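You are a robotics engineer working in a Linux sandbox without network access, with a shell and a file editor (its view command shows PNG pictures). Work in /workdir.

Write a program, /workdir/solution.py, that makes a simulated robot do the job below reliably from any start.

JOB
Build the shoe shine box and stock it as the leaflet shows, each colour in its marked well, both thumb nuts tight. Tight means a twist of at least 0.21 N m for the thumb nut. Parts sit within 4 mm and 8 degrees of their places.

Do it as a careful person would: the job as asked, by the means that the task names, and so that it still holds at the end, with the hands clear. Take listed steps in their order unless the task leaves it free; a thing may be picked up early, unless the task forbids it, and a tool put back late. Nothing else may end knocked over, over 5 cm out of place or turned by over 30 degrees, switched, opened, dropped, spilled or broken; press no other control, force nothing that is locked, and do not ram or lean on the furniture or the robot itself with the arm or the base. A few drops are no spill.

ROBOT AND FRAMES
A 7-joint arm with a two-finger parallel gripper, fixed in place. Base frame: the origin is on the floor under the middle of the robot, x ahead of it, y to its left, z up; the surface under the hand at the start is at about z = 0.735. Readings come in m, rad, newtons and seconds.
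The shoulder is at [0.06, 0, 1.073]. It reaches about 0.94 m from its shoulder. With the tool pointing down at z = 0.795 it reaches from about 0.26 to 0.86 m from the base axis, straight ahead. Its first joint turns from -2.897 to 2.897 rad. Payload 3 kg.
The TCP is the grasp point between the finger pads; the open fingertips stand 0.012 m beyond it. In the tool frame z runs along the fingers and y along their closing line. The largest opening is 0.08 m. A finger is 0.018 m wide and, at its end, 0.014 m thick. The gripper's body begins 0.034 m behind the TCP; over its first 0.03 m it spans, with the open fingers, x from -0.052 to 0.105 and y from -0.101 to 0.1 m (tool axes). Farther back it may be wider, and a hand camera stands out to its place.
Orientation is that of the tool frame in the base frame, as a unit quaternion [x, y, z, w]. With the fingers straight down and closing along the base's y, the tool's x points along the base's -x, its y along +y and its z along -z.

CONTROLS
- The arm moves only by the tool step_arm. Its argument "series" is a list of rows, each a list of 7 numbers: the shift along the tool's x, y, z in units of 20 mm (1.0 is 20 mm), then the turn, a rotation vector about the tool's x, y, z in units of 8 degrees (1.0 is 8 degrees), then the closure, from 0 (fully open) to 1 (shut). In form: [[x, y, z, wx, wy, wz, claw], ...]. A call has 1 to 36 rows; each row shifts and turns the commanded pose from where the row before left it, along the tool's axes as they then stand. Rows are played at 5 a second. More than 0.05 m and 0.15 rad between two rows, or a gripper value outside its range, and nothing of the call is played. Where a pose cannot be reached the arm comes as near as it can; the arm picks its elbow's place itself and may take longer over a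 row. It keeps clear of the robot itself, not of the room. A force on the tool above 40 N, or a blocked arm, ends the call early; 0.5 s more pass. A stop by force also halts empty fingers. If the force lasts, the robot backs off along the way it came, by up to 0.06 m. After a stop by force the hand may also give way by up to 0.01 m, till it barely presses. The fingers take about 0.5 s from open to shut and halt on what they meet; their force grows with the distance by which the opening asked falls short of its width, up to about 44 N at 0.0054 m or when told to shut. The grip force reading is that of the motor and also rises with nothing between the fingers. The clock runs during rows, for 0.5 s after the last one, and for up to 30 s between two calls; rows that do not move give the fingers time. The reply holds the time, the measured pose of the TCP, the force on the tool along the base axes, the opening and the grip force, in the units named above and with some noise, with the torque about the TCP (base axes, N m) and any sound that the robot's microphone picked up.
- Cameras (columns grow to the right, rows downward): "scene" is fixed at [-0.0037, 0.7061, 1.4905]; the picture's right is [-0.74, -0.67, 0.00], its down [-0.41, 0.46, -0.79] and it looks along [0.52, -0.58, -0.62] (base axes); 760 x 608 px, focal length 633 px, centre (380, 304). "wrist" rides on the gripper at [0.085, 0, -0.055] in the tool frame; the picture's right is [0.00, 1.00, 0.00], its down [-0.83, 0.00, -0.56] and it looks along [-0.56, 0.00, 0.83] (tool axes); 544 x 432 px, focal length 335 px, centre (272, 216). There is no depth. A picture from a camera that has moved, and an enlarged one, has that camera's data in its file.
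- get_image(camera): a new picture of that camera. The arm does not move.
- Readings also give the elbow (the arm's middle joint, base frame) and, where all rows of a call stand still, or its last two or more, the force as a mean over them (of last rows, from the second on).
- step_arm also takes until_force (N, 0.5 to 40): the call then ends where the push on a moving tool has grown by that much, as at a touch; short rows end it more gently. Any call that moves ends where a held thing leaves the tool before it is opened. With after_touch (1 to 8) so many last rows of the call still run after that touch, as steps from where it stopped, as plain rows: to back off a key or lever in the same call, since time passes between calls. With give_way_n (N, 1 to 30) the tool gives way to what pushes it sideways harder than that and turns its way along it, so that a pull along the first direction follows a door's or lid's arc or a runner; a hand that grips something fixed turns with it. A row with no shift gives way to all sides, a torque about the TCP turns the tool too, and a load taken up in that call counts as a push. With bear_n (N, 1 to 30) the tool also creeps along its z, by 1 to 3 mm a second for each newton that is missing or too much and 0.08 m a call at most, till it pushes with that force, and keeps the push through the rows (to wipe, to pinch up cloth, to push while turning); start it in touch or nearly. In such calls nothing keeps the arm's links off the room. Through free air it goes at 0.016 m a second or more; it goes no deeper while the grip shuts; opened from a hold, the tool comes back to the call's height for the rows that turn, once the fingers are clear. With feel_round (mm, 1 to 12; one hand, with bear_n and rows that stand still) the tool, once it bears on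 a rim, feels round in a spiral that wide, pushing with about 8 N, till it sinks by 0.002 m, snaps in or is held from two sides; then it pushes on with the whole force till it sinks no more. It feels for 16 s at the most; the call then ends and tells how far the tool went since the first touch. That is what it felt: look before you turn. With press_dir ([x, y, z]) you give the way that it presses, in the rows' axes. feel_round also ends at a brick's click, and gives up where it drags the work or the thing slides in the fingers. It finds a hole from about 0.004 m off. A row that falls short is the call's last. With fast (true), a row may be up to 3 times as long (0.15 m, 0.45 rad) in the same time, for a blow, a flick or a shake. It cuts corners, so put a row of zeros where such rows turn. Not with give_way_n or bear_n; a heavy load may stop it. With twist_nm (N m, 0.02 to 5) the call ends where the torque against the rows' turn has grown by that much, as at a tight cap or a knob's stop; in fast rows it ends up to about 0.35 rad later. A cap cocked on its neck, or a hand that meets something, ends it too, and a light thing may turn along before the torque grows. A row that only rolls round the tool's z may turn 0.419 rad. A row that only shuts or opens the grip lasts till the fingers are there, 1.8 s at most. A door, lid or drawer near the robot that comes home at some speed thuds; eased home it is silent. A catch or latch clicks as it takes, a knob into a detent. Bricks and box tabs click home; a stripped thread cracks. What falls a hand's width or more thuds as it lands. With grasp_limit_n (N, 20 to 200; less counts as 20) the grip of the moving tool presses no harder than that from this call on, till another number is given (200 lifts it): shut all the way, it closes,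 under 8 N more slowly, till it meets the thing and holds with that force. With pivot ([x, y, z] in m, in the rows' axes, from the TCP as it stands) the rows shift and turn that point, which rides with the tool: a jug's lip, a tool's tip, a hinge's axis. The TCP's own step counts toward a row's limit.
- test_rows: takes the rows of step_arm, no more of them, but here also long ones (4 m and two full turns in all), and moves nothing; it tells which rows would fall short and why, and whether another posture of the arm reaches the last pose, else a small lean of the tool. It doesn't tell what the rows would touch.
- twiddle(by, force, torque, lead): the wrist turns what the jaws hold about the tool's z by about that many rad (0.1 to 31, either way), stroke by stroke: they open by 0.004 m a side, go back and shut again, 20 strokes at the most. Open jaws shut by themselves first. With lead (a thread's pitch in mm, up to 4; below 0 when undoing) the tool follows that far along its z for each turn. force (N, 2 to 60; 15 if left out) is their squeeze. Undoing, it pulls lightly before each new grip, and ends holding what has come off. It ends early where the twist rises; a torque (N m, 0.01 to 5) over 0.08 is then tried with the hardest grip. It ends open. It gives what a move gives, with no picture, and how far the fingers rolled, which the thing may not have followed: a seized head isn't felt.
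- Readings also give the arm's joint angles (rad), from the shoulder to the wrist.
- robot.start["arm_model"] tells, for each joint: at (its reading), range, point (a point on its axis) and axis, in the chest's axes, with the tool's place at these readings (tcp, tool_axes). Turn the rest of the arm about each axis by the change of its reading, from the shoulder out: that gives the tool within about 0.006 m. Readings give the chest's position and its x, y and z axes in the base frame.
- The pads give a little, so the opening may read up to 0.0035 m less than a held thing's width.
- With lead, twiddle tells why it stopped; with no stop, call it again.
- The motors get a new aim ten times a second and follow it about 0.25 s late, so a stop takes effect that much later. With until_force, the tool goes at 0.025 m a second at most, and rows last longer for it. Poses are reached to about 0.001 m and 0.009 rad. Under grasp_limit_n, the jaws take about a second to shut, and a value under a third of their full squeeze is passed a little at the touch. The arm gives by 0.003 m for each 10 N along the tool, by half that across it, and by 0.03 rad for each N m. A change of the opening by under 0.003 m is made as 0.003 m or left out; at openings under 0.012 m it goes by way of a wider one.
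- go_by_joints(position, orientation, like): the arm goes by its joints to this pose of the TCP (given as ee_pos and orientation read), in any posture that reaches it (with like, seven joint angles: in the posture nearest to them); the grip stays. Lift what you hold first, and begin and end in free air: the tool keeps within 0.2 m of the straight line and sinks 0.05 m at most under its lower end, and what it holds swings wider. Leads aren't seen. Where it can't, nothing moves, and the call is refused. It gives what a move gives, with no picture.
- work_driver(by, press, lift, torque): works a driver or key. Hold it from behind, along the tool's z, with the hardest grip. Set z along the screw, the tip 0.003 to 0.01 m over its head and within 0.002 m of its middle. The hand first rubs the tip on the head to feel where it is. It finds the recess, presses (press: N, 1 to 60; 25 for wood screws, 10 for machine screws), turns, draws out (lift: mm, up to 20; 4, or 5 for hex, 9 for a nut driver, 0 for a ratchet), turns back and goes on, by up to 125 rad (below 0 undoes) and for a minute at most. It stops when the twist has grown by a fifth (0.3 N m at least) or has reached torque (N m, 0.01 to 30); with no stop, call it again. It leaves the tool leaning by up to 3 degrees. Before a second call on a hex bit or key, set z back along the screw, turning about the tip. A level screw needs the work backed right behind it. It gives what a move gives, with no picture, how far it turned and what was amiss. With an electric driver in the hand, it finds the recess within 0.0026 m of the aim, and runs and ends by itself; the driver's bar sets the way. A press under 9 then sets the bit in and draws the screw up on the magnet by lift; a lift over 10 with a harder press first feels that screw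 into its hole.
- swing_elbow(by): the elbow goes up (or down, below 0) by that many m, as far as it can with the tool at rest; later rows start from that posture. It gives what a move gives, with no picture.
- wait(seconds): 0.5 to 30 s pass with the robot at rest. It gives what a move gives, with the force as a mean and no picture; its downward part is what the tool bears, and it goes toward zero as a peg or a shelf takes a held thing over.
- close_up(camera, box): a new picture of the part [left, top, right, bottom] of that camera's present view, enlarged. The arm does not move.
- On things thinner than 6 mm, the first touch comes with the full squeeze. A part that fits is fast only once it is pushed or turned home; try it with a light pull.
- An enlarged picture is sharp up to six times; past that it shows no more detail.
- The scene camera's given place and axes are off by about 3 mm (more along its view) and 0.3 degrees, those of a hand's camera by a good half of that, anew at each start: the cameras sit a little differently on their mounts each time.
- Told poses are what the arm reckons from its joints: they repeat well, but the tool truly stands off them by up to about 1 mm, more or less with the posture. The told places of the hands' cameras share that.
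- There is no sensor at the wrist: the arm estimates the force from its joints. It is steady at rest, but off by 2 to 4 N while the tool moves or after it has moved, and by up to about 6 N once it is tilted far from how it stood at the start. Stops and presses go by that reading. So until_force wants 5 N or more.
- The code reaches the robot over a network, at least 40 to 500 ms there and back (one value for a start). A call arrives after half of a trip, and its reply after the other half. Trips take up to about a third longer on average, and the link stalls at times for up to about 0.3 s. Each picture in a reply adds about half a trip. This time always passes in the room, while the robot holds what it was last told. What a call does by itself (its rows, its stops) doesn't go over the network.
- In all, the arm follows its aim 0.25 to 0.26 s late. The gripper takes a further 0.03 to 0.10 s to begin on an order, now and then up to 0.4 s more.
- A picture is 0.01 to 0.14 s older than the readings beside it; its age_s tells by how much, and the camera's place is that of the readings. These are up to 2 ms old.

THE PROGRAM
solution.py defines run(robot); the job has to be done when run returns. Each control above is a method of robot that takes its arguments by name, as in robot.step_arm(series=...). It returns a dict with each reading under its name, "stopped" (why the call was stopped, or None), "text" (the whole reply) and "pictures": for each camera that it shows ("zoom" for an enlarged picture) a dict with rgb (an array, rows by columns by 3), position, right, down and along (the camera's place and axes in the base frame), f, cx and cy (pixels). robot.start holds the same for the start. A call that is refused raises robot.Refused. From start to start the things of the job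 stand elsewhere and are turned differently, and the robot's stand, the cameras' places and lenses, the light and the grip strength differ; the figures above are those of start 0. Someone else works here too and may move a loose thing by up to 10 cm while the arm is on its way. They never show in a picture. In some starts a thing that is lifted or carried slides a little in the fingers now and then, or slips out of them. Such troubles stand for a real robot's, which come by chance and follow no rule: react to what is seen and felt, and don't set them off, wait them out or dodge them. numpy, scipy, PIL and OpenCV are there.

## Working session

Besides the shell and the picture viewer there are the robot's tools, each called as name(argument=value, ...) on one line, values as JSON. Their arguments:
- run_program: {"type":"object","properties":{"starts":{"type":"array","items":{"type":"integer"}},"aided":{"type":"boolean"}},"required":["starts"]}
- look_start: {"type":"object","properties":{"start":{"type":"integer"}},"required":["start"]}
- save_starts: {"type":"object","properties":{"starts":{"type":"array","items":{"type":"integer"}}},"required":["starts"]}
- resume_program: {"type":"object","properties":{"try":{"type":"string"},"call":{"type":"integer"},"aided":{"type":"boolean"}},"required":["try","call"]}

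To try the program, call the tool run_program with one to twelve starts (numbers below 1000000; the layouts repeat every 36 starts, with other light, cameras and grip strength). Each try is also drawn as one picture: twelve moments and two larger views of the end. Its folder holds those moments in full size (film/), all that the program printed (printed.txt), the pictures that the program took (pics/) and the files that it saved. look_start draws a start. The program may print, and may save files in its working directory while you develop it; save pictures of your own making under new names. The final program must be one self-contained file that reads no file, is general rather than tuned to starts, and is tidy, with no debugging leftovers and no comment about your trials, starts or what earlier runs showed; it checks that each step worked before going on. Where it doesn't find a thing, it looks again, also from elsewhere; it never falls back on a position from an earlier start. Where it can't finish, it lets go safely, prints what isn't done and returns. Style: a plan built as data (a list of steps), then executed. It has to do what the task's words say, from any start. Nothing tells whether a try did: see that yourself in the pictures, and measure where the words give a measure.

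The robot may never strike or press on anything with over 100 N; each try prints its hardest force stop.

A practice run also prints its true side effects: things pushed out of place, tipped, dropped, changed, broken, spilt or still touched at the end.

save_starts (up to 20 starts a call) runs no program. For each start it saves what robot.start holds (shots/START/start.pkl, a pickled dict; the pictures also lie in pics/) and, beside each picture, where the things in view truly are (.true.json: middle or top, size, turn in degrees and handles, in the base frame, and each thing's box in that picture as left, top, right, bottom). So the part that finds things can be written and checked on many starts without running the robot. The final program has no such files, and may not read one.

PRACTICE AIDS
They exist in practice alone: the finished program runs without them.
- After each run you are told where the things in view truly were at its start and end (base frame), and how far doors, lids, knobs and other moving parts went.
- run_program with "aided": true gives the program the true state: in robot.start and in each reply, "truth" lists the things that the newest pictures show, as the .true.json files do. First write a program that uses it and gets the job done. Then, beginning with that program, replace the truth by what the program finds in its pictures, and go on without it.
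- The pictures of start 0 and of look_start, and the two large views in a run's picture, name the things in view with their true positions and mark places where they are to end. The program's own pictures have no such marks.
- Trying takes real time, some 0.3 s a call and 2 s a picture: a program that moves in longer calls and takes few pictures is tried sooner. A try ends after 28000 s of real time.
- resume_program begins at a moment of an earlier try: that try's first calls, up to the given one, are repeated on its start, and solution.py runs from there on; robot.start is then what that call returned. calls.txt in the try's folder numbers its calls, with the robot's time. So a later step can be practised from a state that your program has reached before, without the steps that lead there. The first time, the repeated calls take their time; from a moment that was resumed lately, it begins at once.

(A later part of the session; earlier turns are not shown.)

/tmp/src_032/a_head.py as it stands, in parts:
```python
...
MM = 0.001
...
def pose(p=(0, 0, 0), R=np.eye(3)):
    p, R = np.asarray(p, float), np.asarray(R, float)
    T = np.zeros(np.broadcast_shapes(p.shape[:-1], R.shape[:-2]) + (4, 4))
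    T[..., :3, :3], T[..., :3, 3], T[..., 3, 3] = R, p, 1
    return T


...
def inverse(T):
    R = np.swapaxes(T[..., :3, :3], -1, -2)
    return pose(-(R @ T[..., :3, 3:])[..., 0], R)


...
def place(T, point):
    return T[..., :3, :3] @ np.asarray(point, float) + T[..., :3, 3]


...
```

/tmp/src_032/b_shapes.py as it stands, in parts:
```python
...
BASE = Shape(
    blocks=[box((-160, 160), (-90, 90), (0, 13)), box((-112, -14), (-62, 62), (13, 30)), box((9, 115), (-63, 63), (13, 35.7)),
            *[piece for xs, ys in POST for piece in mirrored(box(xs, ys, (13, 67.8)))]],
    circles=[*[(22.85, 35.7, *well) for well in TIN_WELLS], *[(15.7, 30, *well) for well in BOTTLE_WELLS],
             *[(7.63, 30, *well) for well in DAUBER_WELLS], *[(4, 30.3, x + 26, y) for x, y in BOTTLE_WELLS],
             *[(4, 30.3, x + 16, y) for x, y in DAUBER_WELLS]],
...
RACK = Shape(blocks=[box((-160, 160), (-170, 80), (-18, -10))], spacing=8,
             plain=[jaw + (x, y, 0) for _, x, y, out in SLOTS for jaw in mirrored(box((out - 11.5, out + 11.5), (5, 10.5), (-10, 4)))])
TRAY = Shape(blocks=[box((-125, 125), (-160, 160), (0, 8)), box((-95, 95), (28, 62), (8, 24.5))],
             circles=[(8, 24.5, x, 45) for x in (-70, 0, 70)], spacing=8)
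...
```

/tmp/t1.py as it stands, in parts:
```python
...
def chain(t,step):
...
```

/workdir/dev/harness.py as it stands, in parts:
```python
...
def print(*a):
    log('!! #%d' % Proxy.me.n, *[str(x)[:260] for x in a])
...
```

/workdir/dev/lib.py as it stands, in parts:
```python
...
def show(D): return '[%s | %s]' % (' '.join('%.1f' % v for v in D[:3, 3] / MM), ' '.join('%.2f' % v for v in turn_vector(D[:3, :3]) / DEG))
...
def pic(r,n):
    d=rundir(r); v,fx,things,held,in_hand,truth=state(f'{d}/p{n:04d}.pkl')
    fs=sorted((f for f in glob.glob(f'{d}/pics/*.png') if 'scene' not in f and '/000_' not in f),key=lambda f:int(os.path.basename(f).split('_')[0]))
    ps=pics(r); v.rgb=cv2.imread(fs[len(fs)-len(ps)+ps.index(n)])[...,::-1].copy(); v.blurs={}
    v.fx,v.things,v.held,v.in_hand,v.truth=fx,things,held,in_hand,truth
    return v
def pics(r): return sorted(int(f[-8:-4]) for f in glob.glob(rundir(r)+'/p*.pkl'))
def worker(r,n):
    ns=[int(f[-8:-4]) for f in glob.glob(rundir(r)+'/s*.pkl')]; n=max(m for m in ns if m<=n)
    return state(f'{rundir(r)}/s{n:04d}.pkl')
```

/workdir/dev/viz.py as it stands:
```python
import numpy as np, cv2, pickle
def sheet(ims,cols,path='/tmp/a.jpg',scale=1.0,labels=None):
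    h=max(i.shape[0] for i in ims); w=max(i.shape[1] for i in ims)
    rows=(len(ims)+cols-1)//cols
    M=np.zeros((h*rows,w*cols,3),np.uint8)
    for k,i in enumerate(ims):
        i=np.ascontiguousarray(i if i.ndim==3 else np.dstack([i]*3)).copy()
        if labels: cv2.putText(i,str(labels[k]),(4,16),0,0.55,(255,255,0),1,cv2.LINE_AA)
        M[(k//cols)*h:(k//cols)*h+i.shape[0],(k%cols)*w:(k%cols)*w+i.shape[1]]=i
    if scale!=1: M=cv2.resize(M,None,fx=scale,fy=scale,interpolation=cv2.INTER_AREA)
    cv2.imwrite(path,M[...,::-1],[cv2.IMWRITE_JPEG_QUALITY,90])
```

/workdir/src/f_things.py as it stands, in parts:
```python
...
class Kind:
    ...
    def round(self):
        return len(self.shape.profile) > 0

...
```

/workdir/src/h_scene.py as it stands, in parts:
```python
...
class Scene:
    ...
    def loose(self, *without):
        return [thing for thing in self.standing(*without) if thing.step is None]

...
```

run_program(starts=[74,76,78,84,86,92,97,101,105,96,93,83], aided=true)

```text
start 74: the program ran to its end; ended at 902 s after 472 calls; force stops 0; side effects: none; picture: runs/033_start74/film.png
truly, at the start (base frame, m): shine box base middle [0.507, 0.344, 0.818], turned -45.0 degrees; green end panel middle [0.134, 0.621, 0.805], turned 48.0 degrees; red side panel middle [0.304, 0.572, 0.769], turned 48.0 degrees; green end panel middle [0.241, 0.737, 0.805], turned 48.0 degrees; red side panel middle [0.373, 0.511, 0.761], turned -133.0 degrees; yellow divider middle [0.275, 0.6, 0.769], turned 48.0 degrees; foot rest middle [0.231, 0.64, 0.762], turned 48.0 degrees; black polish tin middle [0.851, 0.073, 0.752], turned 33.0 degrees; black dauber middle [0.757, 0.221, 0.787], turned 27.0 degrees; brown polish tin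 middle [0.801, 0.26, 0.753], turned 179.0 degrees; brown dauber middle [0.631, 0.193, 0.787], turned -145.0 degrees; cream polish tin middle [0.623, 0.042, 0.753], turned 65.0 degrees; cream dauber middle [0.869, 0.132, 0.787], turned 123.0 degrees; blue bottle middle [0.705, 0.109, 0.789], turned -21.0 degrees; white bottle middle [0.727, -0.017, 0.789], turned 83.0 degrees; thumb nut middle [0.772, 0.118, 0.751], turned 67.0 degrees
truly, at the end (base frame, m): shine box base middle [0.507, 0.344, 0.818], turned -45.0 degrees; green end panel middle [0.134, 0.621, 0.805], turned 48.0 degrees; red side panel middle [0.304, 0.572, 0.769], turned 48.0 degrees; green end panel middle [0.241, 0.737, 0.805], turned 48.0 degrees; red side panel middle [0.373, 0.511, 0.761], turned -133.0 degrees; yellow divider middle [0.275, 0.6, 0.769], turned 48.0 degrees; foot rest middle [0.231, 0.64, 0.762], turned 48.0 degrees; black polish tin middle [0.508, 0.292, 0.773], turned -37.0 degrees; black dauber middle [0.73, 0.383, 0.746], turned -90.0 degrees; brown polish tin middle [0.559, 0.343, 0.773], turned -136.0 degrees; cream polish tin middle [0.569, 0.282, 0.773], turned 154.0 degrees; cream dauber middle [0.51, 0.401, 0.793], turned 124.0 degrees; thumb nut middle [0.772, 0.118, 0.751], turned 67.0 degrees; thumb nut middle [0.742, 0.297, 0.751], turned -9.0 degrees; shine box leaflet middle [0.705, 0.594, 0.868], turned -46.0 degrees; polish board middle [0.734, 0.141, 0.747], turned -44.0 degrees
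left [8, 9, 10, 11, 12, 13, 14, 15, 16, 17, 18, 19, 20, 21, 22] calls 472 cpu 342

start 76: the program ran to its end; ended at 1692 s after 837 calls; force stops 0; side effects: none; picture: runs/033_start76/film.png
truly, at the start (base frame, m): shine box base middle [0.501, 0.527, 0.818], turned -49.0 degrees; green end panel middle [0.116, 0.736, 0.805], turned 47.0 degrees; red side panel middle [0.285, 0.686, 0.769], turned 47.0 degrees; green end panel middle [0.223, 0.851, 0.805], turned 47.0 degrees; red side panel middle [0.318, 0.655, 0.769], turned 47.0 degrees; yellow divider middle [0.256, 0.713, 0.769], turned 47.0 degrees; foot rest middle [0.212, 0.754, 0.762], turned 47.0 degrees; black polish tin middle [0.628, 0.296, 0.753], turned 94.0 degrees; black dauber middle [0.647, 0.233, 0.787], turned -102.0 degrees; brown polish tin middle [0.539, 0.171, 0.753], turned 97.0 degrees; brown dauber middle [0.71, 0.455, 0.779], turned -168.0 degrees; cream polish tin middle [0.61, 0.131, 0.753], turned -50.0 degrees; cream dauber middle [0.794, 0.286, 0.787], turned -21.0 degrees; blue bottle middle [0.772, 0.35, 0.789], turned -38.0 degrees; white bottle middle [0.533, 0.289, 0.75], turned -140.0 degrees; thumb nut middle [0.897, 0.263, 0.743], turned -6.0 degrees
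truly, at the end (base frame, m): shine box base middle [0.501, 0.527, 0.818], turned -49.0 degrees; green end panel middle [0.407, 0.637, 0.811], turned 41.0 degrees; red side panel middle [0.446, 0.48, 0.775], turned -49.0 degrees; green end panel middle [0.596, 0.417, 0.811], turned 41.0 degrees; red side panel middle [0.555, 0.574, 0.775], turned 131.0 degrees; yellow divider middle [0.501, 0.527, 0.775], turned 41.0 degrees; foot rest middle [0.501, 0.528, 0.883], turned -49.0 degrees; black polish tin middle [0.499, 0.476, 0.773], turned 150.0 degrees; black dauber middle [0.444, 0.529, 0.793], turned -46.0 degrees; brown polish tin middle [0.552, 0.522, 0.773], turned 138.0 degrees; brown dauber middle [0.477, 0.556, 0.793], turned -82.0 degrees; cream polish tin middle [0.558, 0.461, 0.773], turned 18.0 degrees; cream dauber middle [0.509, 0.583, 0.793], turned -175.0 degrees; blue bottle middle [0.418, 0.572, 0.795], turned -27.0 degrees; white bottle middle [0.469, 0.617, 0.795], turned 164.0 degrees; thumb nut middle [0.581, 0.435, 0.894], turned 76.0 degrees
left [] calls 837 cpu 115

start 78: the program ran to its end; ended at 1956 s after 1150 calls; force stops 0; side effects: shine end0 is still touched; picture: runs/033_start78/film.png
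truly, at the start (base frame, m): shine box base middle [0.422, 0.37, 0.818], turned -43.0 degrees; green end panel middle [0.047, 0.6, 0.805], turned 47.0 degrees; red side panel middle [0.216, 0.549, 0.769], turned 47.0 degrees; green end panel middle [0.155, 0.715, 0.805], turned 47.0 degrees; red side panel middle [0.249, 0.518, 0.769], turned 47.0 degrees; yellow divider middle [0.187, 0.577, 0.769], turned 47.0 degrees; foot rest middle [0.143, 0.618, 0.762], turned 47.0 degrees; black polish tin middle [0.607, 0.038, 0.753], turned 56.0 degrees; black dauber middle [0.683, -0.03, 0.779], turned 173.0 degrees; brown polish tin middle [0.484, 0.14, 0.753], turned -145.0 degrees; brown dauber middle [0.656, 0.314, 0.787], turned 8.0 degrees; cream polish tin middle [0.536, 0.188, 0.753], turned -109.0 degrees; cream dauber middle [0.8, 0.234, 0.779], turned -5.0 degrees; blue bottle middle [0.727, 0.26, 0.789], turned 133.0 degrees; white bottle middle [0.877, 0.217, 0.75], turned 137.0 degrees; thumb nut middle [0.677, 0.119, 0.751], turned -51.0 degrees
truly, at the end (base frame, m): shine box base middle [0.422, 0.369, 0.818], turned -43.0 degrees; green end panel middle [0.316, 0.468, 0.816], turned 47.0 degrees; red side panel middle [0.371, 0.317, 0.775], turned -43.0 degrees; green end panel middle [0.527, 0.269, 0.811], turned -133.0 degrees; red side panel middle [0.471, 0.422, 0.775], turned 137.0 degrees; yellow divider middle [0.421, 0.369, 0.775], turned 47.0 degrees; foot rest middle [0.143, 0.618, 0.762], turned 47.0 degrees; black polish tin middle [0.425, 0.318, 0.773], turned 88.0 degrees; black dauber middle [0.365, 0.365, 0.793], turned -110.0 degrees; brown polish tin middle [0.474, 0.369, 0.773], turned -127.0 degrees; brown dauber middle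 [0.395, 0.396, 0.793], turned 116.0 degrees; cream polish tin middle [0.486, 0.31, 0.773], turned -2.0 degrees; cream dauber middle [0.424, 0.426, 0.793], turned -4.0 degrees; blue bottle middle [0.335, 0.405, 0.795], turned 75.0 degrees; white bottle middle [0.38, 0.454, 0.795], turned -96.0 degrees; thumb nut middle [0.677, 0.119, 0.751], turned -51.0 degrees
left [14, 15, 16, 17, 18, 19, 20, 21, 22] calls 1151 cpu 245

start 84: the program ran to its end; ended at 1912 s after 967 calls; force stops 0; side effects: none; picture: runs/033_start84/film.png
truly, at the start (base frame, m): shine box base middle [0.405, 0.427, 0.818], turned -46.0 degrees; green end panel middle [0.044, 0.682, 0.805], turned 43.0 degrees; red side panel middle [0.21, 0.621, 0.769], turned 43.0 degrees; green end panel middle [0.159, 0.791, 0.805], turned 43.0 degrees; red side panel middle [0.241, 0.589, 0.769], turned 43.0 degrees; yellow divider middle [0.183, 0.65, 0.769], turned 43.0 degrees; foot rest middle [0.142, 0.694, 0.762], turned 43.0 degrees; black polish tin middle [0.649, 0.051, 0.753], turned 104.0 degrees; black dauber middle [0.52, 0.029, 0.779], turned 175.0 degrees; brown polish tin middle [0.461, 0.157, 0.753], turned -2.0 degrees; brown dauber middle [0.64, 0.126, 0.787], turned 10.0 degrees; cream polish tin middle [0.804, 0.205, 0.753], turned 61.0 degrees; cream dauber middle [0.757, 0.147, 0.787], turned -113.0 degrees; blue bottle middle [0.539, 0.331, 0.764], turned 55.0 degrees; white bottle middle [0.634, 0.343, 0.789], turned 76.0 degrees; thumb nut middle [0.686, 0.26, 0.751], turned -36.0 degrees
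truly, at the end (base frame, m): shine box base middle [0.404, 0.426, 0.818], turned -46.0 degrees; green end panel middle [0.303, 0.53, 0.811], turned 44.0 degrees; red side panel middle [0.352, 0.376, 0.775], turned -46.0 degrees; green end panel middle [0.504, 0.321, 0.811], turned -136.0 degrees; red side panel middle [0.456, 0.476, 0.775], turned 134.0 degrees; yellow divider middle [0.403, 0.425, 0.775], turned 44.0 degrees; foot rest middle [0.404, 0.425, 0.883], turned -46.0 degrees; black polish tin middle [0.405, 0.373, 0.773], turned -180.0 degrees; black dauber middle [0.348, 0.423, 0.793], turned -115.0 degrees; brown polish tin middle [0.456, 0.423, 0.773], turned 34.0 degrees; brown dauber middle [0.379, 0.453, 0.793], turned 129.0 degrees; cream polish tin middle [0.465, 0.363, 0.773], turned 120.0 degrees; blue bottle middle [0.319, 0.466, 0.795], turned 72.0 degrees; white bottle middle [0.367, 0.512, 0.795], turned 60.0 degrees; thumb nut middle [0.319, 0.513, 0.894], turned -1.0 degrees; thumb nut middle [0.489, 0.338, 0.894], turned -128.0 degrees
left [] calls 967 cpu 143

start 86: the program ran to its end; ended at 1681 s after 928 calls; force stops 0; side effects: none; picture: runs/033_start86/film.png
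truly, at the start (base frame, m): shine box base middle [0.485, 0.307, 0.818], turned -46.0 degrees; green end panel middle [0.128, 0.555, 0.805], turned 41.0 degrees; red side panel middle [0.292, 0.489, 0.769], turned 41.0 degrees; green end panel middle [0.247, 0.66, 0.805], turned 41.0 degrees; red side panel middle [0.322, 0.455, 0.769], turned 41.0 degrees; yellow divider middle [0.266, 0.519, 0.769], turned 41.0 degrees; foot rest middle [0.226, 0.564, 0.762], turned 41.0 degrees; black polish tin middle [0.763, -0.078, 0.752], turned 113.0 degrees; black dauber middle [0.782, 0.037, 0.787], turned -73.0 degrees; brown polish tin middle [0.761, 0.197, 0.753], turned -69.0 degrees; brown dauber middle [0.899, 0.086, 0.787], turned -19.0 degrees; cream polish tin middle [0.643, -0.014, 0.753], turned -45.0 degrees; cream dauber middle [0.687, -0.142, 0.779], turned -8.0 degrees; blue bottle middle [0.62, 0.201, 0.762], turned -16.0 degrees; white bottle middle [0.783, 0.127, 0.789], turned 179.0 degrees; thumb nut middle [0.581, 0.098, 0.751], turned -2.0 degrees
truly, at the end (base frame, m): shine box base middle [0.483, 0.306, 0.818], turned -46.0 degrees; green end panel middle [0.383, 0.411, 0.811], turned 44.0 degrees; red side panel middle [0.431, 0.257, 0.775], turned -46.0 degrees; green end panel middle [0.584, 0.202, 0.811], turned 44.0 degrees; red side panel middle [0.534, 0.357, 0.775], turned 134.0 degrees; yellow divider middle [0.483, 0.306, 0.775], turned 44.0 degrees; foot rest middle [0.483, 0.306, 0.883], turned -46.0 degrees; black polish tin middle [0.483, 0.254, 0.773], turned 178.0 degrees; black dauber middle [0.427, 0.303, 0.793], turned 1.0 degrees; brown polish tin middle [0.534, 0.304, 0.773], turned 17.0 degrees; brown dauber middle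 [0.456, 0.333, 0.793], turned 136.0 degrees; cream polish tin middle [0.544, 0.242, 0.773], turned 44.0 degrees; blue bottle middle [0.398, 0.346, 0.795], turned -102.0 degrees; white bottle middle [0.447, 0.393, 0.795], turned 178.0 degrees; thumb nut middle [0.399, 0.394, 0.894], turned -30.0 degrees; thumb nut middle [0.568, 0.218, 0.894], turned -65.0 degrees
left [] calls 928 cpu 135

start 92: the program ran to its end; ended at 1880 s after 1150 calls; force stops 0; side effects: none; picture: runs/033_start92/film.png
truly, at the start (base frame, m): shine box base middle [0.467, 0.342, 0.818], turned -42.0 degrees; green end panel middle [0.101, 0.579, 0.805], turned 45.0 degrees; red side panel middle [0.269, 0.523, 0.769], turned 45.0 degrees; green end panel middle [0.213, 0.691, 0.805], turned 45.0 degrees; red side panel middle [0.314, 0.457, 0.761], turned -135.0 degrees; yellow divider middle [0.24, 0.552, 0.769], turned 45.0 degrees; foot rest middle [0.198, 0.594, 0.762], turned 45.0 degrees; black polish tin middle [0.653, -0.109, 0.75], turned 149.0 degrees; black dauber middle [0.711, 0.266, 0.787], turned 70.0 degrees; brown polish tin middle [0.743, 0.042, 0.753], turned -43.0 degrees; brown dauber middle [0.814, 0.107, 0.787], turned -114.0 degrees; cream polish tin middle [0.619, 0.007, 0.753], turned -45.0 degrees; cream dauber middle [0.709, 0.187, 0.787], turned -41.0 degrees; blue bottle middle [0.612, 0.173, 0.789], turned -137.0 degrees; white bottle middle [0.937, 0.157, 0.75], turned 135.0 degrees; thumb nut middle [0.549, 0.061, 0.751], turned -135.0 degrees
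truly, at the end (base frame, m): shine box base middle [0.467, 0.342, 0.818], turned -42.0 degrees; green end panel middle [0.358, 0.439, 0.811], turned 48.0 degrees; red side panel middle [0.418, 0.288, 0.775], turned -42.0 degrees; green end panel middle [0.575, 0.246, 0.811], turned 48.0 degrees; red side panel middle [0.514, 0.396, 0.775], turned 138.0 degrees; yellow divider middle [0.466, 0.341, 0.775], turned 48.0 degrees; foot rest middle [0.467, 0.342, 0.883], turned -42.0 degrees; black polish tin middle [0.471, 0.29, 0.773], turned 133.0 degrees; black dauber middle [0.412, 0.336, 0.793], turned 133.0 degrees; brown polish tin middle [0.52, 0.342, 0.773], turned -9.0 degrees; brown dauber middle [0.439, 0.367, 0.793], turned 153.0 degrees; cream polish tin middle [0.533, 0.283, 0.773], turned 107.0 degrees; blue bottle middle [0.38, 0.375, 0.795], turned -179.0 degrees; thumb nut middle [0.376, 0.423, 0.894], turned -79.0 degrees; thumb nut middle [0.558, 0.261, 0.901], turned -65.0 degrees; polish board middle [0.7, 0.088, 0.747], turned -45.0 degrees
left [19, 20, 21, 22] calls 1151 cpu 225

start 97: the program ran to its end; ended at 1571 s after 871 calls; force stops 0; side effects: none; picture: runs/033_start97/film.png
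truly, at the start (base frame, m): shine box base middle [0.384, 0.421, 0.818], turned -41.0 degrees; green end panel middle [0.01, 0.639, 0.805], turned 47.0 degrees; red side panel middle [0.179, 0.589, 0.769], turned 47.0 degrees; green end panel middle [0.118, 0.754, 0.805], turned 47.0 degrees; red side panel middle [0.212, 0.558, 0.769], turned 47.0 degrees; yellow divider middle [0.15, 0.616, 0.769], turned 47.0 degrees; foot rest middle [0.106, 0.657, 0.762], turned 47.0 degrees; black polish tin middle [0.49, 0.108, 0.753], turned -9.0 degrees; black dauber middle [0.615, 0.026, 0.787], turned 96.0 degrees; brown polish tin middle [0.799, 0.165, 0.751], turned -33.0 degrees; brown dauber middle [0.693, 0.064, 0.787], turned 148.0 degrees; cream polish tin middle [0.582, 0.189, 0.753], turned -141.0 degrees; cream dauber middle [0.703, 0.276, 0.787], turned 26.0 degrees; blue bottle middle [0.674, 0.423, 0.75], turned 142.0 degrees; white bottle middle [0.544, 0.329, 0.759], turned 64.0 degrees; thumb nut middle [0.767, 0.266, 0.751], turned 58.0 degrees
truly, at the end (base frame, m): shine box base middle [0.383, 0.421, 0.818], turned -41.0 degrees; green end panel middle [0.274, 0.517, 0.811], turned 49.0 degrees; red side panel middle [0.335, 0.367, 0.775], turned -41.0 degrees; green end panel middle [0.492, 0.326, 0.811], turned -131.0 degrees; red side panel middle [0.43, 0.476, 0.775], turned 139.0 degrees; yellow divider middle [0.383, 0.421, 0.775], turned 49.0 degrees; foot rest middle [0.382, 0.421, 0.883], turned -41.0 degrees; black polish tin middle [0.387, 0.369, 0.773], turned 9.0 degrees; black dauber middle [0.327, 0.414, 0.793], turned 176.0 degrees; brown polish tin middle [0.435, 0.423, 0.773], turned 66.0 degrees; brown dauber middle [0.354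, 0.446, 0.793], turned -73.0 degrees; cream polish tin middle [0.449, 0.363, 0.773], turned -47.0 degrees; blue bottle middle [0.294, 0.454, 0.795], turned -51.0 degrees; white bottle middle [0.339, 0.505, 0.795], turned 107.0 degrees; thumb nut middle [0.475, 0.341, 0.894], turned -9.0 degrees; thumb nut middle [0.291, 0.501, 0.894], turned -42.0 degrees
left [] calls 871 cpu 120

start 101: the program ran to its end; ended at 1528 s after 835 calls; force stops 0; side effects: none; picture: runs/033_start101/film.png
truly, at the start (base frame, m): shine box base middle [0.295, 0.481, 0.818], turned -43.0 degrees; green end panel middle [-0.064, 0.705, 0.805], turned 48.0 degrees; red side panel middle [0.106, 0.657, 0.769], turned 48.0 degrees; green end panel middle [0.042, 0.822, 0.805], turned 48.0 degrees; red side panel middle [0.14, 0.627, 0.769], turned 48.0 degrees; yellow divider middle [0.077, 0.684, 0.769], turned 48.0 degrees; foot rest middle [0.032, 0.724, 0.762], turned 48.0 degrees; black polish tin middle [0.478, 0.368, 0.753], turned 71.0 degrees; black dauber middle [0.504, 0.135, 0.787], turned 109.0 degrees; brown polish tin middle [0.519, 0.249, 0.753], turned -53.0 degrees; brown dauber middle [0.661, 0.211, 0.787], turned 117.0 degrees; cream polish tin middle [0.632, 0.345, 0.753], turned 141.0 degrees; cream dauber middle [0.764, 0.269, 0.779], turned 162.0 degrees; blue bottle middle [0.49, 0.078, 0.789], turned 48.0 degrees; white bottle middle [0.591, 0.477, 0.772], turned 162.0 degrees; thumb nut middle [0.602, 0.141, 0.751], turned -33.0 degrees
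truly, at the end (base frame, m): shine box base middle [0.294, 0.48, 0.818], turned -44.0 degrees; green end panel middle [0.4, 0.38, 0.811], turned 47.0 degrees; red side panel middle [0.244, 0.428, 0.775], turned -44.0 degrees; green end panel middle [0.19, 0.581, 0.811], turned -133.0 degrees; red side panel middle [0.344, 0.533, 0.775], turned 136.0 degrees; yellow divider middle [0.294, 0.48, 0.775], turned 46.0 degrees; foot rest middle [0.294, 0.48, 0.883], turned -44.0 degrees; black polish tin middle [0.297, 0.428, 0.773], turned -48.0 degrees; black dauber middle [0.238, 0.475, 0.793], turned 170.0 degrees; brown polish tin middle [0.347, 0.48, 0.773], turned -21.0 degrees; brown dauber middle [0.267, 0.507, 0.793], turned -122.0 degrees; cream polish tin middle [0.358, 0.418, 0.773], turned -155.0 degrees; cream dauber middle [0.296, 0.537, 0.793], turned 170.0 degrees; blue bottle middle [0.207, 0.516, 0.795], turned -116.0 degrees; white bottle middle [0.255, 0.565, 0.795], turned -32.0 degrees; thumb nut middle [0.383, 0.396, 0.894], turned -1.0 degrees
left [] calls 835 cpu 116

start 105: the program ran to its end; ended at 903 s after 482 calls; force stops 0; side effects: none; picture: runs/033_start105/film.png
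truly, at the start (base frame, m): shine box base middle [0.495, 0.371, 0.818], turned -46.0 degrees; green end panel middle [0.136, 0.605, 0.805], turned 45.0 degrees; red side panel middle [0.304, 0.549, 0.769], turned 45.0 degrees; green end panel middle [0.248, 0.717, 0.805], turned 45.0 degrees; red side panel middle [0.335, 0.517, 0.769], turned 45.0 degrees; yellow divider middle [0.275, 0.577, 0.769], turned 45.0 degrees; foot rest middle [0.233, 0.62, 0.762], turned 45.0 degrees; black polish tin middle [0.798, 0.06, 0.753], turned 20.0 degrees; black dauber middle [0.778, 0.374, 0.746], turned 166.0 degrees; brown polish tin middle [0.516, 0.108, 0.751], turned -32.0 degrees; brown dauber middle [0.905, 0.188, 0.787], turned -104.0 degrees; cream polish tin middle [0.599, 0.034, 0.752], turned 69.0 degrees; cream dauber middle [0.703, 0.141, 0.787], turned 86.0 degrees; blue bottle middle [0.589, 0.228, 0.763], turned -144.0 degrees; white bottle middle [0.729, 0.289, 0.789], turned 25.0 degrees; thumb nut middle [0.676, 0.085, 0.751], turned 178.0 degrees
truly, at the end (base frame, m): shine box base middle [0.495, 0.371, 0.818], turned -46.0 degrees; green end panel middle [0.136, 0.605, 0.805], turned 45.0 degrees; red side panel middle [0.304, 0.549, 0.769], turned 45.0 degrees; green end panel middle [0.248, 0.717, 0.805], turned 45.0 degrees; red side panel middle [0.335, 0.517, 0.769], turned 45.0 degrees; yellow divider middle [0.275, 0.577, 0.769], turned 45.0 degrees; foot rest middle [0.233, 0.62, 0.762], turned 45.0 degrees; black polish tin middle [0.496, 0.318, 0.773], turned 35.0 degrees; black dauber middle [0.778, 0.374, 0.746], turned 166.0 degrees; brown polish tin middle [0.549, 0.369, 0.773], turned 42.0 degrees; brown dauber middle [0.469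, 0.398, 0.793], turned 61.0 degrees; cream polish tin middle [0.557, 0.306, 0.773], turned 109.0 degrees; cream dauber middle [0.672, 0.46, 0.746], turned 24.0 degrees; blue bottle middle [0.41, 0.41, 0.795], turned 180.0 degrees; white bottle middle [0.458, 0.457, 0.795], turned 9.0 degrees; thumb nut middle [0.676, 0.085, 0.751], turned 178.0 degrees
left [7, 8, 9, 10, 11, 12, 13, 14, 15, 16, 17, 18, 19, 20, 21, 22] calls 482 cpu 343

start 96: the program ran to its end; ended at 1777 s after 917 calls; force stops 0; side effects: none; picture: runs/033_start96/film.png
truly, at the start (base frame, m): shine box base middle [0.439, 0.31, 0.818], turned -42.0 degrees; green end panel middle [0.07, 0.56, 0.805], turned 38.0 degrees; red side panel middle [0.23, 0.484, 0.769], turned 38.0 degrees; green end panel middle [0.195, 0.658, 0.805], turned 38.0 degrees; red side panel middle [0.257, 0.449, 0.769], turned 38.0 degrees; yellow divider middle [0.205, 0.516, 0.769], turned 38.0 degrees; foot rest middle [0.168, 0.563, 0.762], turned 38.0 degrees; black polish tin middle [0.604, -0.126, 0.751], turned 73.0 degrees; black dauber middle [0.742, -0.085, 0.746], turned 39.0 degrees; brown polish tin middle [0.479, 0.009, 0.752], turned -30.0 degrees; brown dauber middle [0.666, 0.18, 0.787], turned 8.0 degrees; cream polish tin middle [0.631, 0.074, 0.753], turned -36.0 degrees; cream dauber middle [0.586, 0.168, 0.787], turned -168.0 degrees; blue bottle middle [0.773, 0.241, 0.75], turned -47.0 degrees; white bottle middle [0.699, 0.005, 0.789], turned 77.0 degrees; thumb nut middle [0.668, 0.284, 0.743], turned -47.0 degrees
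truly, at the end (base frame, m): shine box base middle [0.437, 0.309, 0.818], turned -43.0 degrees; green end panel middle [0.33, 0.408, 0.811], turned 48.0 degrees; red side panel middle [0.388, 0.257, 0.775], turned -42.0 degrees; green end panel middle [0.544, 0.211, 0.811], turned 48.0 degrees; red side panel middle [0.485, 0.363, 0.775], turned 137.0 degrees; yellow divider middle [0.437, 0.31, 0.775], turned 47.0 degrees; foot rest middle [0.436, 0.309, 0.883], turned -42.0 degrees; black polish tin middle [0.44, 0.258, 0.773], turned -136.0 degrees; black dauber middle [0.381, 0.304, 0.793], turned 138.0 degrees; brown polish tin middle [0.489, 0.31, 0.773], turned 4.0 degrees; brown dauber middle [0.409, 0.336, 0.793], turned 131.0 degrees; cream polish tin middle [0.502, 0.251, 0.773], turned -19.0 degrees; cream dauber middle [0.437, 0.366, 0.793], turned -154.0 degrees; blue bottle middle [0.349, 0.345, 0.795], turned 75.0 degrees; white bottle middle [0.396, 0.394, 0.795], turned 95.0 degrees; thumb nut middle [0.347, 0.392, 0.894], turned -71.0 degrees
left [] calls 917 cpu 128

start 93: the program ran to its end; ended at 1697 s after 861 calls; force stops 0; side effects: none; picture: runs/033_start93/film.png
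truly, at the start (base frame, m): shine box base middle [0.498, 0.321, 0.818], turned -42.0 degrees; green end panel middle [0.145, 0.561, 0.805], turned 43.0 degrees; red side panel middle [0.311, 0.501, 0.769], turned 43.0 degrees; green end panel middle [0.26, 0.67, 0.805], turned 43.0 degrees; red side panel middle [0.342, 0.468, 0.769], turned 43.0 degrees; yellow divider middle [0.283, 0.53, 0.769], turned 43.0 degrees; foot rest middle [0.242, 0.574, 0.762], turned 43.0 degrees; black polish tin middle [0.805, 0.105, 0.753], turned 1.0 degrees; black dauber middle [0.784, 0.012, 0.787], turned -39.0 degrees; brown polish tin middle [0.883, 0.059, 0.753], turned -172.0 degrees; brown dauber middle [0.536, 0.024, 0.787], turned -69.0 degrees; cream polish tin middle [0.812, -0.045, 0.753], turned 165.0 degrees; cream dauber middle [0.899, 0.173, 0.746], turned 141.0 degrees; blue bottle middle [0.6, 0.165, 0.76], turned 49.0 degrees; white bottle middle [0.67, 0.06, 0.789], turned -43.0 degrees; thumb nut middle [0.745, 0.232, 0.751], turned -61.0 degrees
truly, at the end (base frame, m): shine box base middle [0.499, 0.32, 0.818], turned -42.0 degrees; green end panel middle [0.392, 0.418, 0.811], turned 48.0 degrees; red side panel middle [0.451, 0.267, 0.775], turned -42.0 degrees; green end panel middle [0.606, 0.223, 0.811], turned 48.0 degrees; red side panel middle [0.547, 0.374, 0.775], turned 138.0 degrees; yellow divider middle [0.499, 0.32, 0.775], turned 48.0 degrees; foot rest middle [0.499, 0.319, 0.883], turned -42.0 degrees; black polish tin middle [0.504, 0.269, 0.773], turned -11.0 degrees; black dauber middle [0.443, 0.314, 0.793], turned 39.0 degrees; brown polish tin middle [0.552, 0.322, 0.773], turned 71.0 degrees; brown dauber middle [0.471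, 0.346, 0.793], turned 69.0 degrees; cream polish tin middle [0.566, 0.261, 0.773], turned 110.0 degrees; cream dauber middle [0.499, 0.377, 0.793], turned -46.0 degrees; blue bottle middle [0.412, 0.354, 0.795], turned 62.0 degrees; white bottle middle [0.457, 0.404, 0.795], turned -25.0 degrees; thumb nut middle [0.409, 0.402, 0.894], turned -97.0 degrees
left [] calls 861 cpu 123

start 83: the program ran to its end; ended at 1488 s after 798 calls; force stops 0; side effects: none; picture: runs/033_start83/film.png
truly, at the start (base frame, m): shine box base middle [0.579, 0.075, 0.818], turned -84.0 degrees; green end panel middle [0.454, 0.494, 0.805], turned 0.0 degrees; red side panel middle [0.533, 0.336, 0.769], turned 0.0 degrees; green end panel middle [0.612, 0.494, 0.805], turned 0.0 degrees; red side panel middle [0.533, 0.291, 0.769], turned 0.0 degrees; yellow divider middle [0.533, 0.376, 0.769], turned 0.0 degrees; foot rest middle [0.533, 0.436, 0.762], turned 0.0 degrees; black polish tin middle [0.436, -0.4, 0.751], turned 25.0 degrees; black dauber middle [0.458, -0.264, 0.787], turned 67.0 degrees; brown polish tin middle [0.412, -0.201, 0.753], turned -25.0 degrees; brown dauber middle [0.587, -0.433, 0.748], turned -170.0 degrees; cream polish tin middle [0.488, -0.178, 0.753], turned 177.0 degrees; cream dauber middle [0.682, -0.381, 0.787], turned -110.0 degrees; blue bottle middle [0.587, -0.142, 0.789], turned -97.0 degrees; white bottle middle [0.543, -0.406, 0.781], turned 35.0 degrees; thumb nut middle [0.556, -0.229, 0.751], turned 141.0 degrees
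truly, at the end (base frame, m): shine box base middle [0.578, 0.076, 0.818], turned -84.0 degrees; green end panel middle [0.563, 0.22, 0.811], turned 6.0 degrees; red side panel middle [0.506, 0.07, 0.775], turned -84.0 degrees; green end panel middle [0.591, -0.069, 0.811], turned -174.0 degrees; red side panel middle [0.649, 0.084, 0.775], turned 96.0 degrees; yellow divider middle [0.578, 0.076, 0.775], turned 6.0 degrees; foot rest middle [0.577, 0.077, 0.883], turned -84.0 degrees; black polish tin middle [0.546, 0.035, 0.773], turned 137.0 degrees; black dauber middle [0.532, 0.11, 0.793], turned 132.0 degrees; brown polish tin middle [0.617, 0.042, 0.773], turned 13.0 degrees; brown dauber middle [0.575, 0.113, 0.793], turned -18.0 degrees; cream polish tin middle [0.587, -0.011, 0.773], turned -132.0 degrees; blue bottle middle [0.536, 0.16, 0.795], turned -151.0 degrees; white bottle middle [0.603, 0.166, 0.795], turned 56.0 degrees; thumb nut middle [0.566, 0.197, 0.894], turned 173.0 degrees; thumb nut middle [0.59, -0.046, 0.894], turned -125.0 degrees
left [] calls 798 cpu 111
```

```bash
cd /workdir; for r in 74 105 78 92 84 86 96; do echo "== $r"; grep '^!!\|Error' runs/033_start$r/log.txt | cut -c4-150 | head -22; done
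```

```text
== 74
#289 lost cream dauber near [0.84 0.17 0.97]
#289 a dauber into its well: the cream dauber has left the fingers
#360 lost black dauber near [0.76 0.22 0.79]
#378 push black dauber
#378 a dauber into its well: there is no way to take the black dauber
#391 push black dauber
#391 a dauber into its well: there is no way to take the black dauber
#404 push black dauber
#404 a dauber into its well: there is no way to take the black dauber
#417 push black dauber
#417 a dauber into its well: there is no way to take the black dauber
#430 push black dauber
#430 a dauber into its well: there is no way to take the black dauber
#443 push black dauber
#443 a dauber into its well: there is no way to take the black dauber
#456 push black dauber
#456 a dauber into its well: there is no way to take the black dauber
#469 push black dauber
#469 a dauber into its well: there is no way to take the black dauber
#472 Not done: a dauber into its well; checking the stock; the far side panel, cleats inward; the near side panel, cleats inward; the divider betwe
== 105
#69 lost cream tin near [0.6  0.03 0.83]
#69 a tin into its well: the cream tin has left the fingers
#250 set down blue bottle
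#370 lost cream dauber near [0.63 0.26 0.97]
#370 a dauber into its well: the cream dauber has left the fingers
#401 push cream dauber
#401 a dauber into its well: there is no way to take the cream dauber
#414 push cream dauber
#414 a dauber into its well: there is no way to take the cream dauber
#427 push cream dauber
#427 a dauber into its well: there is no way to take the cream dauber
#440 push cream dauber
#440 a dauber into its well: there is no way to take the cream dauber
#453 push cream dauber
#453 a dauber into its well: there is no way to take the cream dauber
#466 push cream dauber
#466 a dauber into its well: there is no way to take the cream dauber
#479 push cream dauber
#479 a dauber into its well: there is no way to take the cream dauber
#482 Not done: a dauber into its well; a dauber into its well; checking the stock; the far side panel, cleats inward; the near side panel, cleats i
== 78
#164 set aside cream dauber
#180 set down cream dauber
#209 set down white bottle
#242 set down white bottle
#271 set down white bottle
#300 set down white bottle
#329 set down white bottle
#358 set down white bottle
#387 set down white bottle
#415 lost white bottle near [0.64 0.04 0.77]
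#415 a bottle into its well: the white bottle has left the fingers
#448 set down white bottle
#477 set down white bottle
#506 set down white bottle
#535 set down white bottle
#564 set down white bottle
#593 set down white bottle
#621 lost white bottle near [0.64 0.04 0.77]
#621 a bottle into its well: the white bottle has left the fingers
#654 set down white bottle
#660 lost white bottle near [0.58 0.14 0.89]
#660 a bottle into its well: the white bottle has left the fingers
== 92
#63 a tin into its well: the cream tin is not where it was
#74 lost cream tin near [0.62 0.01 0.75]
#174 lost black tin near [ 0.65 -0.11  0.85]
#174 a tin into its well: the black tin has left the fingers
#188 lost black tin near [ 0.65 -0.11  0.85]
#249 set aside brown dauber
#265 set down brown dauber
#296 set down white bottle
#422 lost brown dauber near [0.62 0.1  1.04]
#422 a dauber into its well: the brown dauber has left the fingers
#453 set aside black dauber
#469 set down black dauber
#498 set down brown dauber
#531 lost brown dauber near [0.61 0.04 0.85]
#531 a dauber into its well: the brown dauber has left the fingers
#564 set down brown dauber
#611 a dauber into its well: the brown dauber stops 10 mm over its seat
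#731 set down red side panel
#785 the far side panel, cleats inward: the red side panel does not sit right
CAP
== 84
#102 lost brown tin near [0.46 0.16 0.86]
#102 a tin into its well: the brown tin has left the fingers
#237 set down blue bottle
#450 the far side panel, cleats inward: the red side panel stops 35 mm over its seat
#470 the far side panel, cleats inward: the red side panel stops 33 mm over its seat
#473 set down red side panel
#625 the divider between the cleats: the yellow divider does not sit right
#698 lost green end panel near [0.05 0.68 0.82]
#698 an end panel into its slots: the green end panel has left the fingers
#967 The box is built and stocked, and both nuts are tight.
== 86
#203 set down blue bottle
#236 lost blue bottle near [ 0.65 -0.    0.81]
#236 a bottle into its well: the blue bottle has left the fingers
#269 set down blue bottle
#339 lost brown dauber near [0.9  0.09 0.87]
#339 a dauber into its well: the brown dauber has left the fingers
#479 lost red side panel near [0.32 0.46 0.78]
#479 the far side panel, cleats inward: the red side panel has left the fingers
#928 The box is built and stocked, and both nuts are tight.
== 96
#209 set down blue bottle
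#360 lost black dauber near [ 0.74 -0.09  0.83]
#360 a dauber into its well: the black dauber has left the fingers
#376 lost black dauber near [ 0.74 -0.09  0.83]
#917 The box is built and stocked, and both nuts are tight.
```

```bash
cd /workdir; ls runs/033_start74/film | head -20; python - <<'E'
import sys; sys.path.insert(0,'/workdir/dev')
from lib import *
ims=[]
for r,n in (('033_74',378),('033_105',401),('032_55',294)):
    w=worker(r,n); sc=w.scene
    print(r,{('BASE' if s is BASE else 'TRAY' if s is TRAY else 'RACK' if s is RACK else 'LEAF'):show(inverse(sc.base)@T) for s,T in sc.fixtures.items()},'shoulder',place(inverse(sc.base),w.arm.chain.shoulder))
    for t in sc.loose():
        if t.kind.round and t.pose[2,2]<.9: print('  ',t,(place(inverse(sc.base),t.centre)/MM).round(),(inverse(sc.base)@t.pose)[:3,2])
    ps=[p for p in pics(r) if p<=n][-3:]
    ims+=[pic(r,p).rgb for p in ps]
sheet(ims,3)
E
```

```text
00_0s.png
01_40s.png
02_94s.png
03_128s.png
04_175s.png
05_242s.png
06_323s.png
07_416s.png
08_549s.png
09_676s.png
10_810s.png
11_902s.png
033_74 {'BASE': '[0.0 0.0 0.0 | 0.00 0.00 0.00]', 'LEAF': '[-39.4 221.8 -1.3 | -0.28 -0.16 -0.92]', 'TRAY': '[304.8 18.9 0.7 | -0.28 -0.16 0.96]', 'RACK': '[-404.2 12.5 16.7 | -0.35 0.10 92.70]'} shoulder [-0.071 -0.558  0.34 ]
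   black dauber [131. 187.  11.] [-0.984 -0.15   0.097]
033_105 {'BASE': '[0.0 0.0 0.0 | 0.00 0.00 0.00]', 'LEAF': '[-59.2 206.2 -0.0 | -0.08 0.03 4.36]', 'TRAY': '[324.2 4.6 0.2 | -0.08 0.03 1.91]', 'RACK': '[-361.1 -13.5 18.5 | -0.04 0.09 90.38]'} shoulder [-0.039 -0.57   0.339]
   black dauber [195. 205.  10.] [-0.056  0.997  0.045]
   cream dauber [ 60. 189.  11.] [-0.976  0.198  0.087]
032_55 {'BASE': '[0.0 0.0 0.0 | 0.00 0.00 0.00]', 'LEAF': '[51.6 181.7 -0.5 | -0.01 0.01 -1.64]', 'TRAY': '[325.3 -32.0 -0.5 | -0.01 0.01 -2.47]', 'RACK': '[-369.4 -23.0 17.6 | -0.01 0.02 87.95]'} shoulder [-0.024 -0.635  0.338]
   blue bottle [161. 138.  15.] [-0.992  0.129 -0.011]
```

View /tmp/a.jpg

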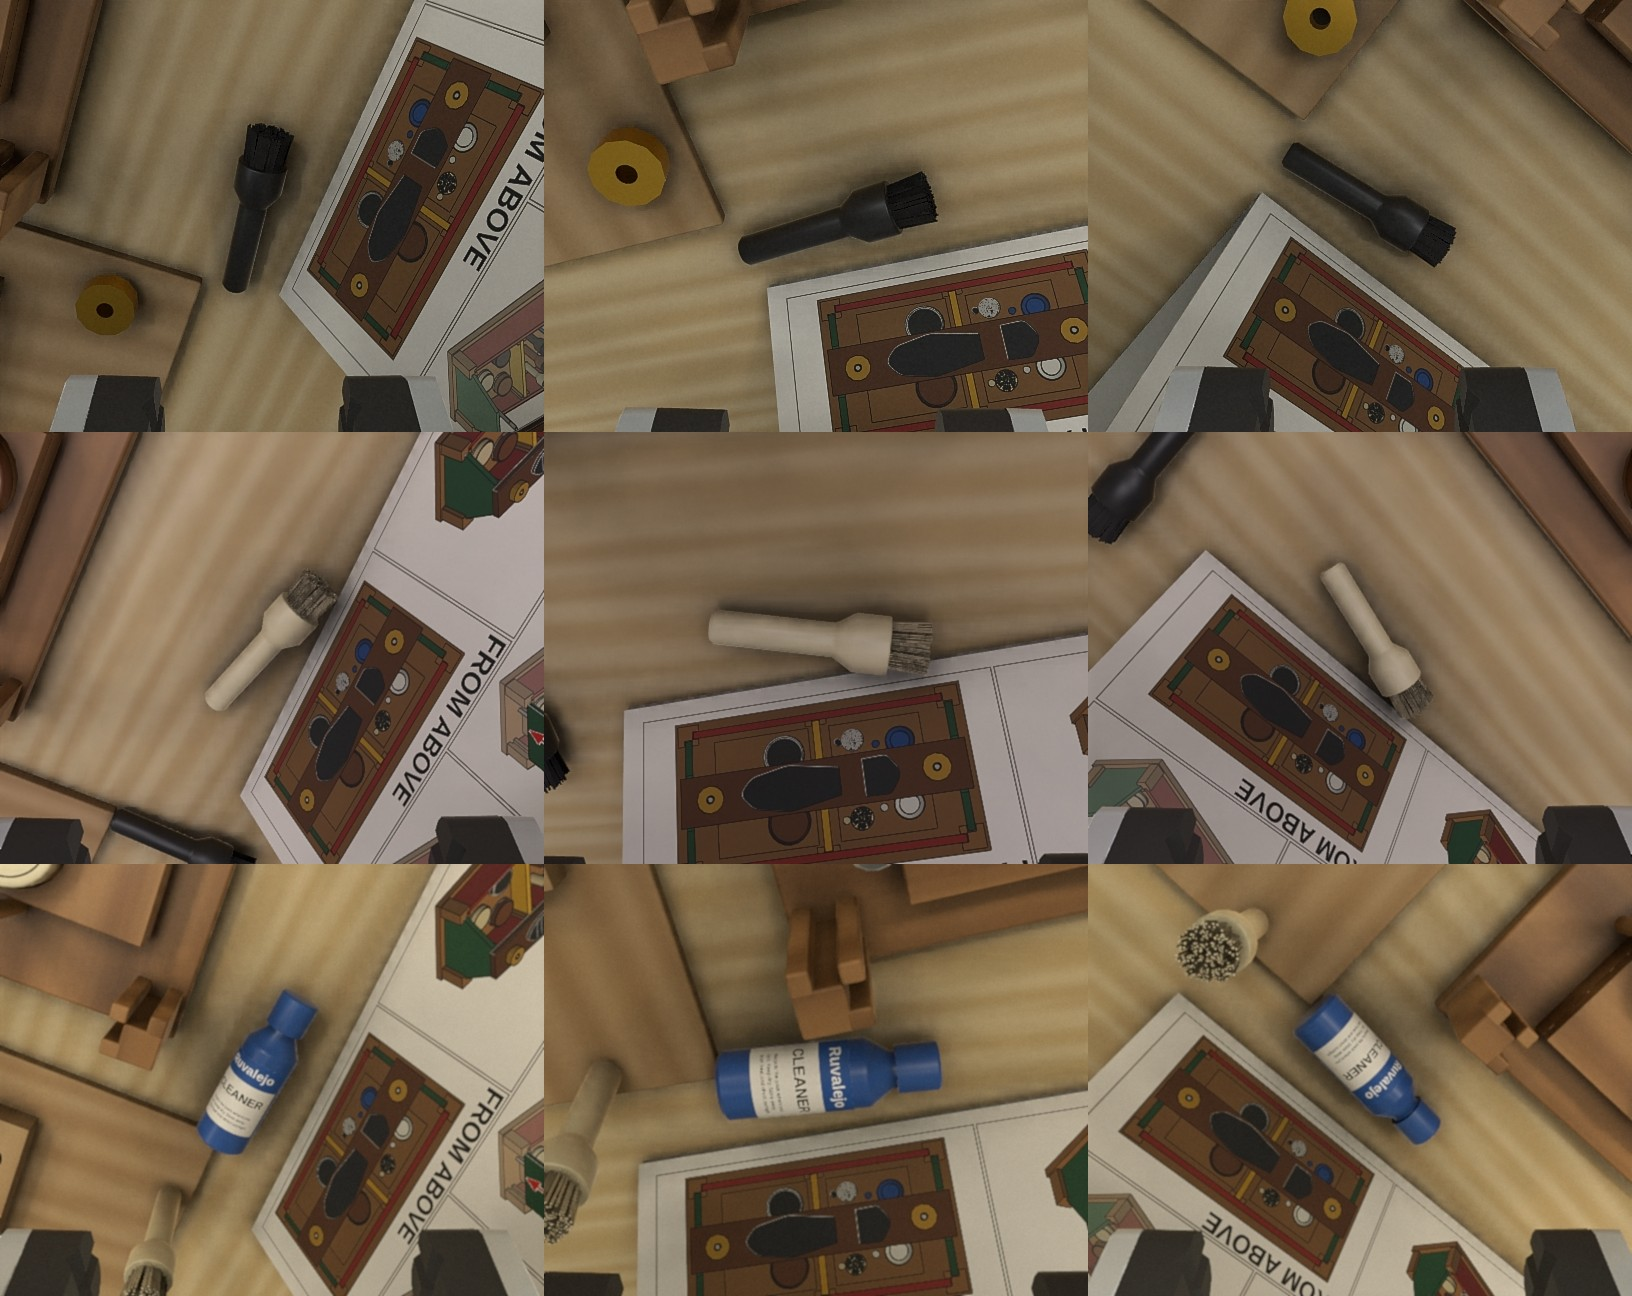

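```bash
cd /workdir; grep '^!\|advance white\|release at\|T #.*white\|load q' runs/033_start78/log.txt | awk -F'#' '{split($2,a," "); if(a[1]>185 && a[1]<335) print}' | cut -c1-190; echo; grep '^!!' runs/033_start78/log.txt | tail -12 | cut -c1-150
```

```text
   #187 release at [323.8 -135.2 8.4 | -0.10 -0.15 43.30] force [ 1.4 -0.7  0.8]
   #199 advance white bottle at [435.9 154.0 15.0 | 0.25 127.64 126.73] cpu 72
!  #199 take white bottle cost 22.0 gap 44 hold [-1.9 0.0 17.5 | -0.00 -105.00 -0.00] tool z [ 0.17  0.18 -0.97]
   T #208 held white bottle in tool [-27.4  -0.1   9.8], believed [-26.8   0.    9.2] tilt 90
!! #209 set down white bottle
   #210 load q0.60 n50 [-0.1 0.1 0.9 | 0.00 0.06 -0.00]
   #216 load q0.79 n52 [-0.1 -0.0 -0.6 | 0.00 0.06 0.00]
   #218 release at [386.9 -41.9 22.7 | 70.57 68.24 -70.63] force [ 1.6 -0.8  1.4]
   #232 advance white bottle at [386.8 -42.2 23.5 | 70.99 68.32 -70.69] cpu 77
!  #232 take white bottle cost 18.6 gap 44 hold [2.0 0.0 18.0 | 0.00 90.00 0.00] tool z [ 0.  0. -1.]
   T #241 held white bottle in tool [27.9 -0.   2.5], believed [27.7  0.   2. ] tilt 90
!! #242 set down white bottle
   #243 load q0.63 n125 [-0.1 0.1 0.4 | -0.00 0.38 -0.01]
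   #247 load q0.57 n125 [-0.0 -0.0 0.1 | -0.00 0.07 -0.00]
   #249 release at [220.7 -56.5 23.5 | 126.16 -2.32 126.09] force [ 2.4 -0.2 -0.5]
   #261 advance white bottle at [220.3 -56.0 22.7 | 125.97 -2.46 126.13] cpu 83
!  #261 take white bottle cost 15.9 gap 44 hold [2.0 0.0 18.0 | 0.00 90.00 0.00] tool z [ 0. -0. -1.]
   T #270 held white bottle in tool [27.7  0.6  2. ], believed [27.7  0.   2. ] tilt 90
!! #271 set down white bottle
   #272 load q0.56 n124 [-0.0 0.4 0.3 | -0.00 0.22 -0.00]
   #276 load q0.60 n124 [-0.0 -0.0 0.0 | -0.00 0.12 -0.01]
   #278 release at [386.6 -41.1 22.8 | 67.71 -69.86 68.25] force [1.9 0.6 1.2]
   #290 advance white bottle at [387.0 -41.1 23.5 | 67.92 -70.47 67.72] cpu 90
!  #290 take white bottle cost 18.6 gap 44 hold [2.0 0.0 18.0 | 0.00 90.00 0.00] tool z [ 0.  0. -1.]
   T #299 held white bottle in tool [27.9 -0.6  2. ], believed [27.7  0.   2. ] tilt 90
!! #300 set down white bottle
   #301 load q0.64 n126 [-0.1 -0.1 0.2 | 0.00 0.46 0.01]
   #305 load q0.57 n126 [-0.0 0.0 0.1 | 0.00 0.09 0.00]
   #307 release at [220.2 -56.6 23.2 | 126.10 -1.86 126.33] force [ 1.7 -1.4  0.5]
   #319 advance white bottle at [219.7 -57.1 23.1 | 126.49 -1.51 126.27] cpu 96
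!  #319 take white bottle cost 15.9 gap 44 hold [2.0 0.0 18.0 | 0.00 90.00 0.00] tool z [-0. -0. -1.]
   T #328 held white bottle in tool [28.1  0.1  1.8], believed [27.7  0.   2. ] tilt 90
!! #329 set down white bottle
   #330 load q0.58 n126 [-0.0 0.1 0.2 | -0.00 0.30 -0.00]
   #334 load q0.63 n125 [-0.0 0.0 0.0 | -0.00 0.23 -0.00]

!! #593 set down white bottle
!! #621 lost white bottle near [0.64 0.04 0.77]
!! #621 a bottle into its well: the white bottle has left the fingers
!! #654 set down white bottle
!! #660 lost white bottle near [0.58 0.14 0.89]
!! #660 a bottle into its well: the white bottle has left the fingers
!! #674 lost white bottle near [0.58 0.14 0.89]
!! #949 lost red side panel near [0.22 0.55 0.87]
!! #949 the near side panel, cleats inward: the red side panel has left the fingers
!! #974 lost red side panel near [0.22 0.55 0.78]
!! #974 the near side panel, cleats inward: the red side panel has left the fingers
!! CAP
```

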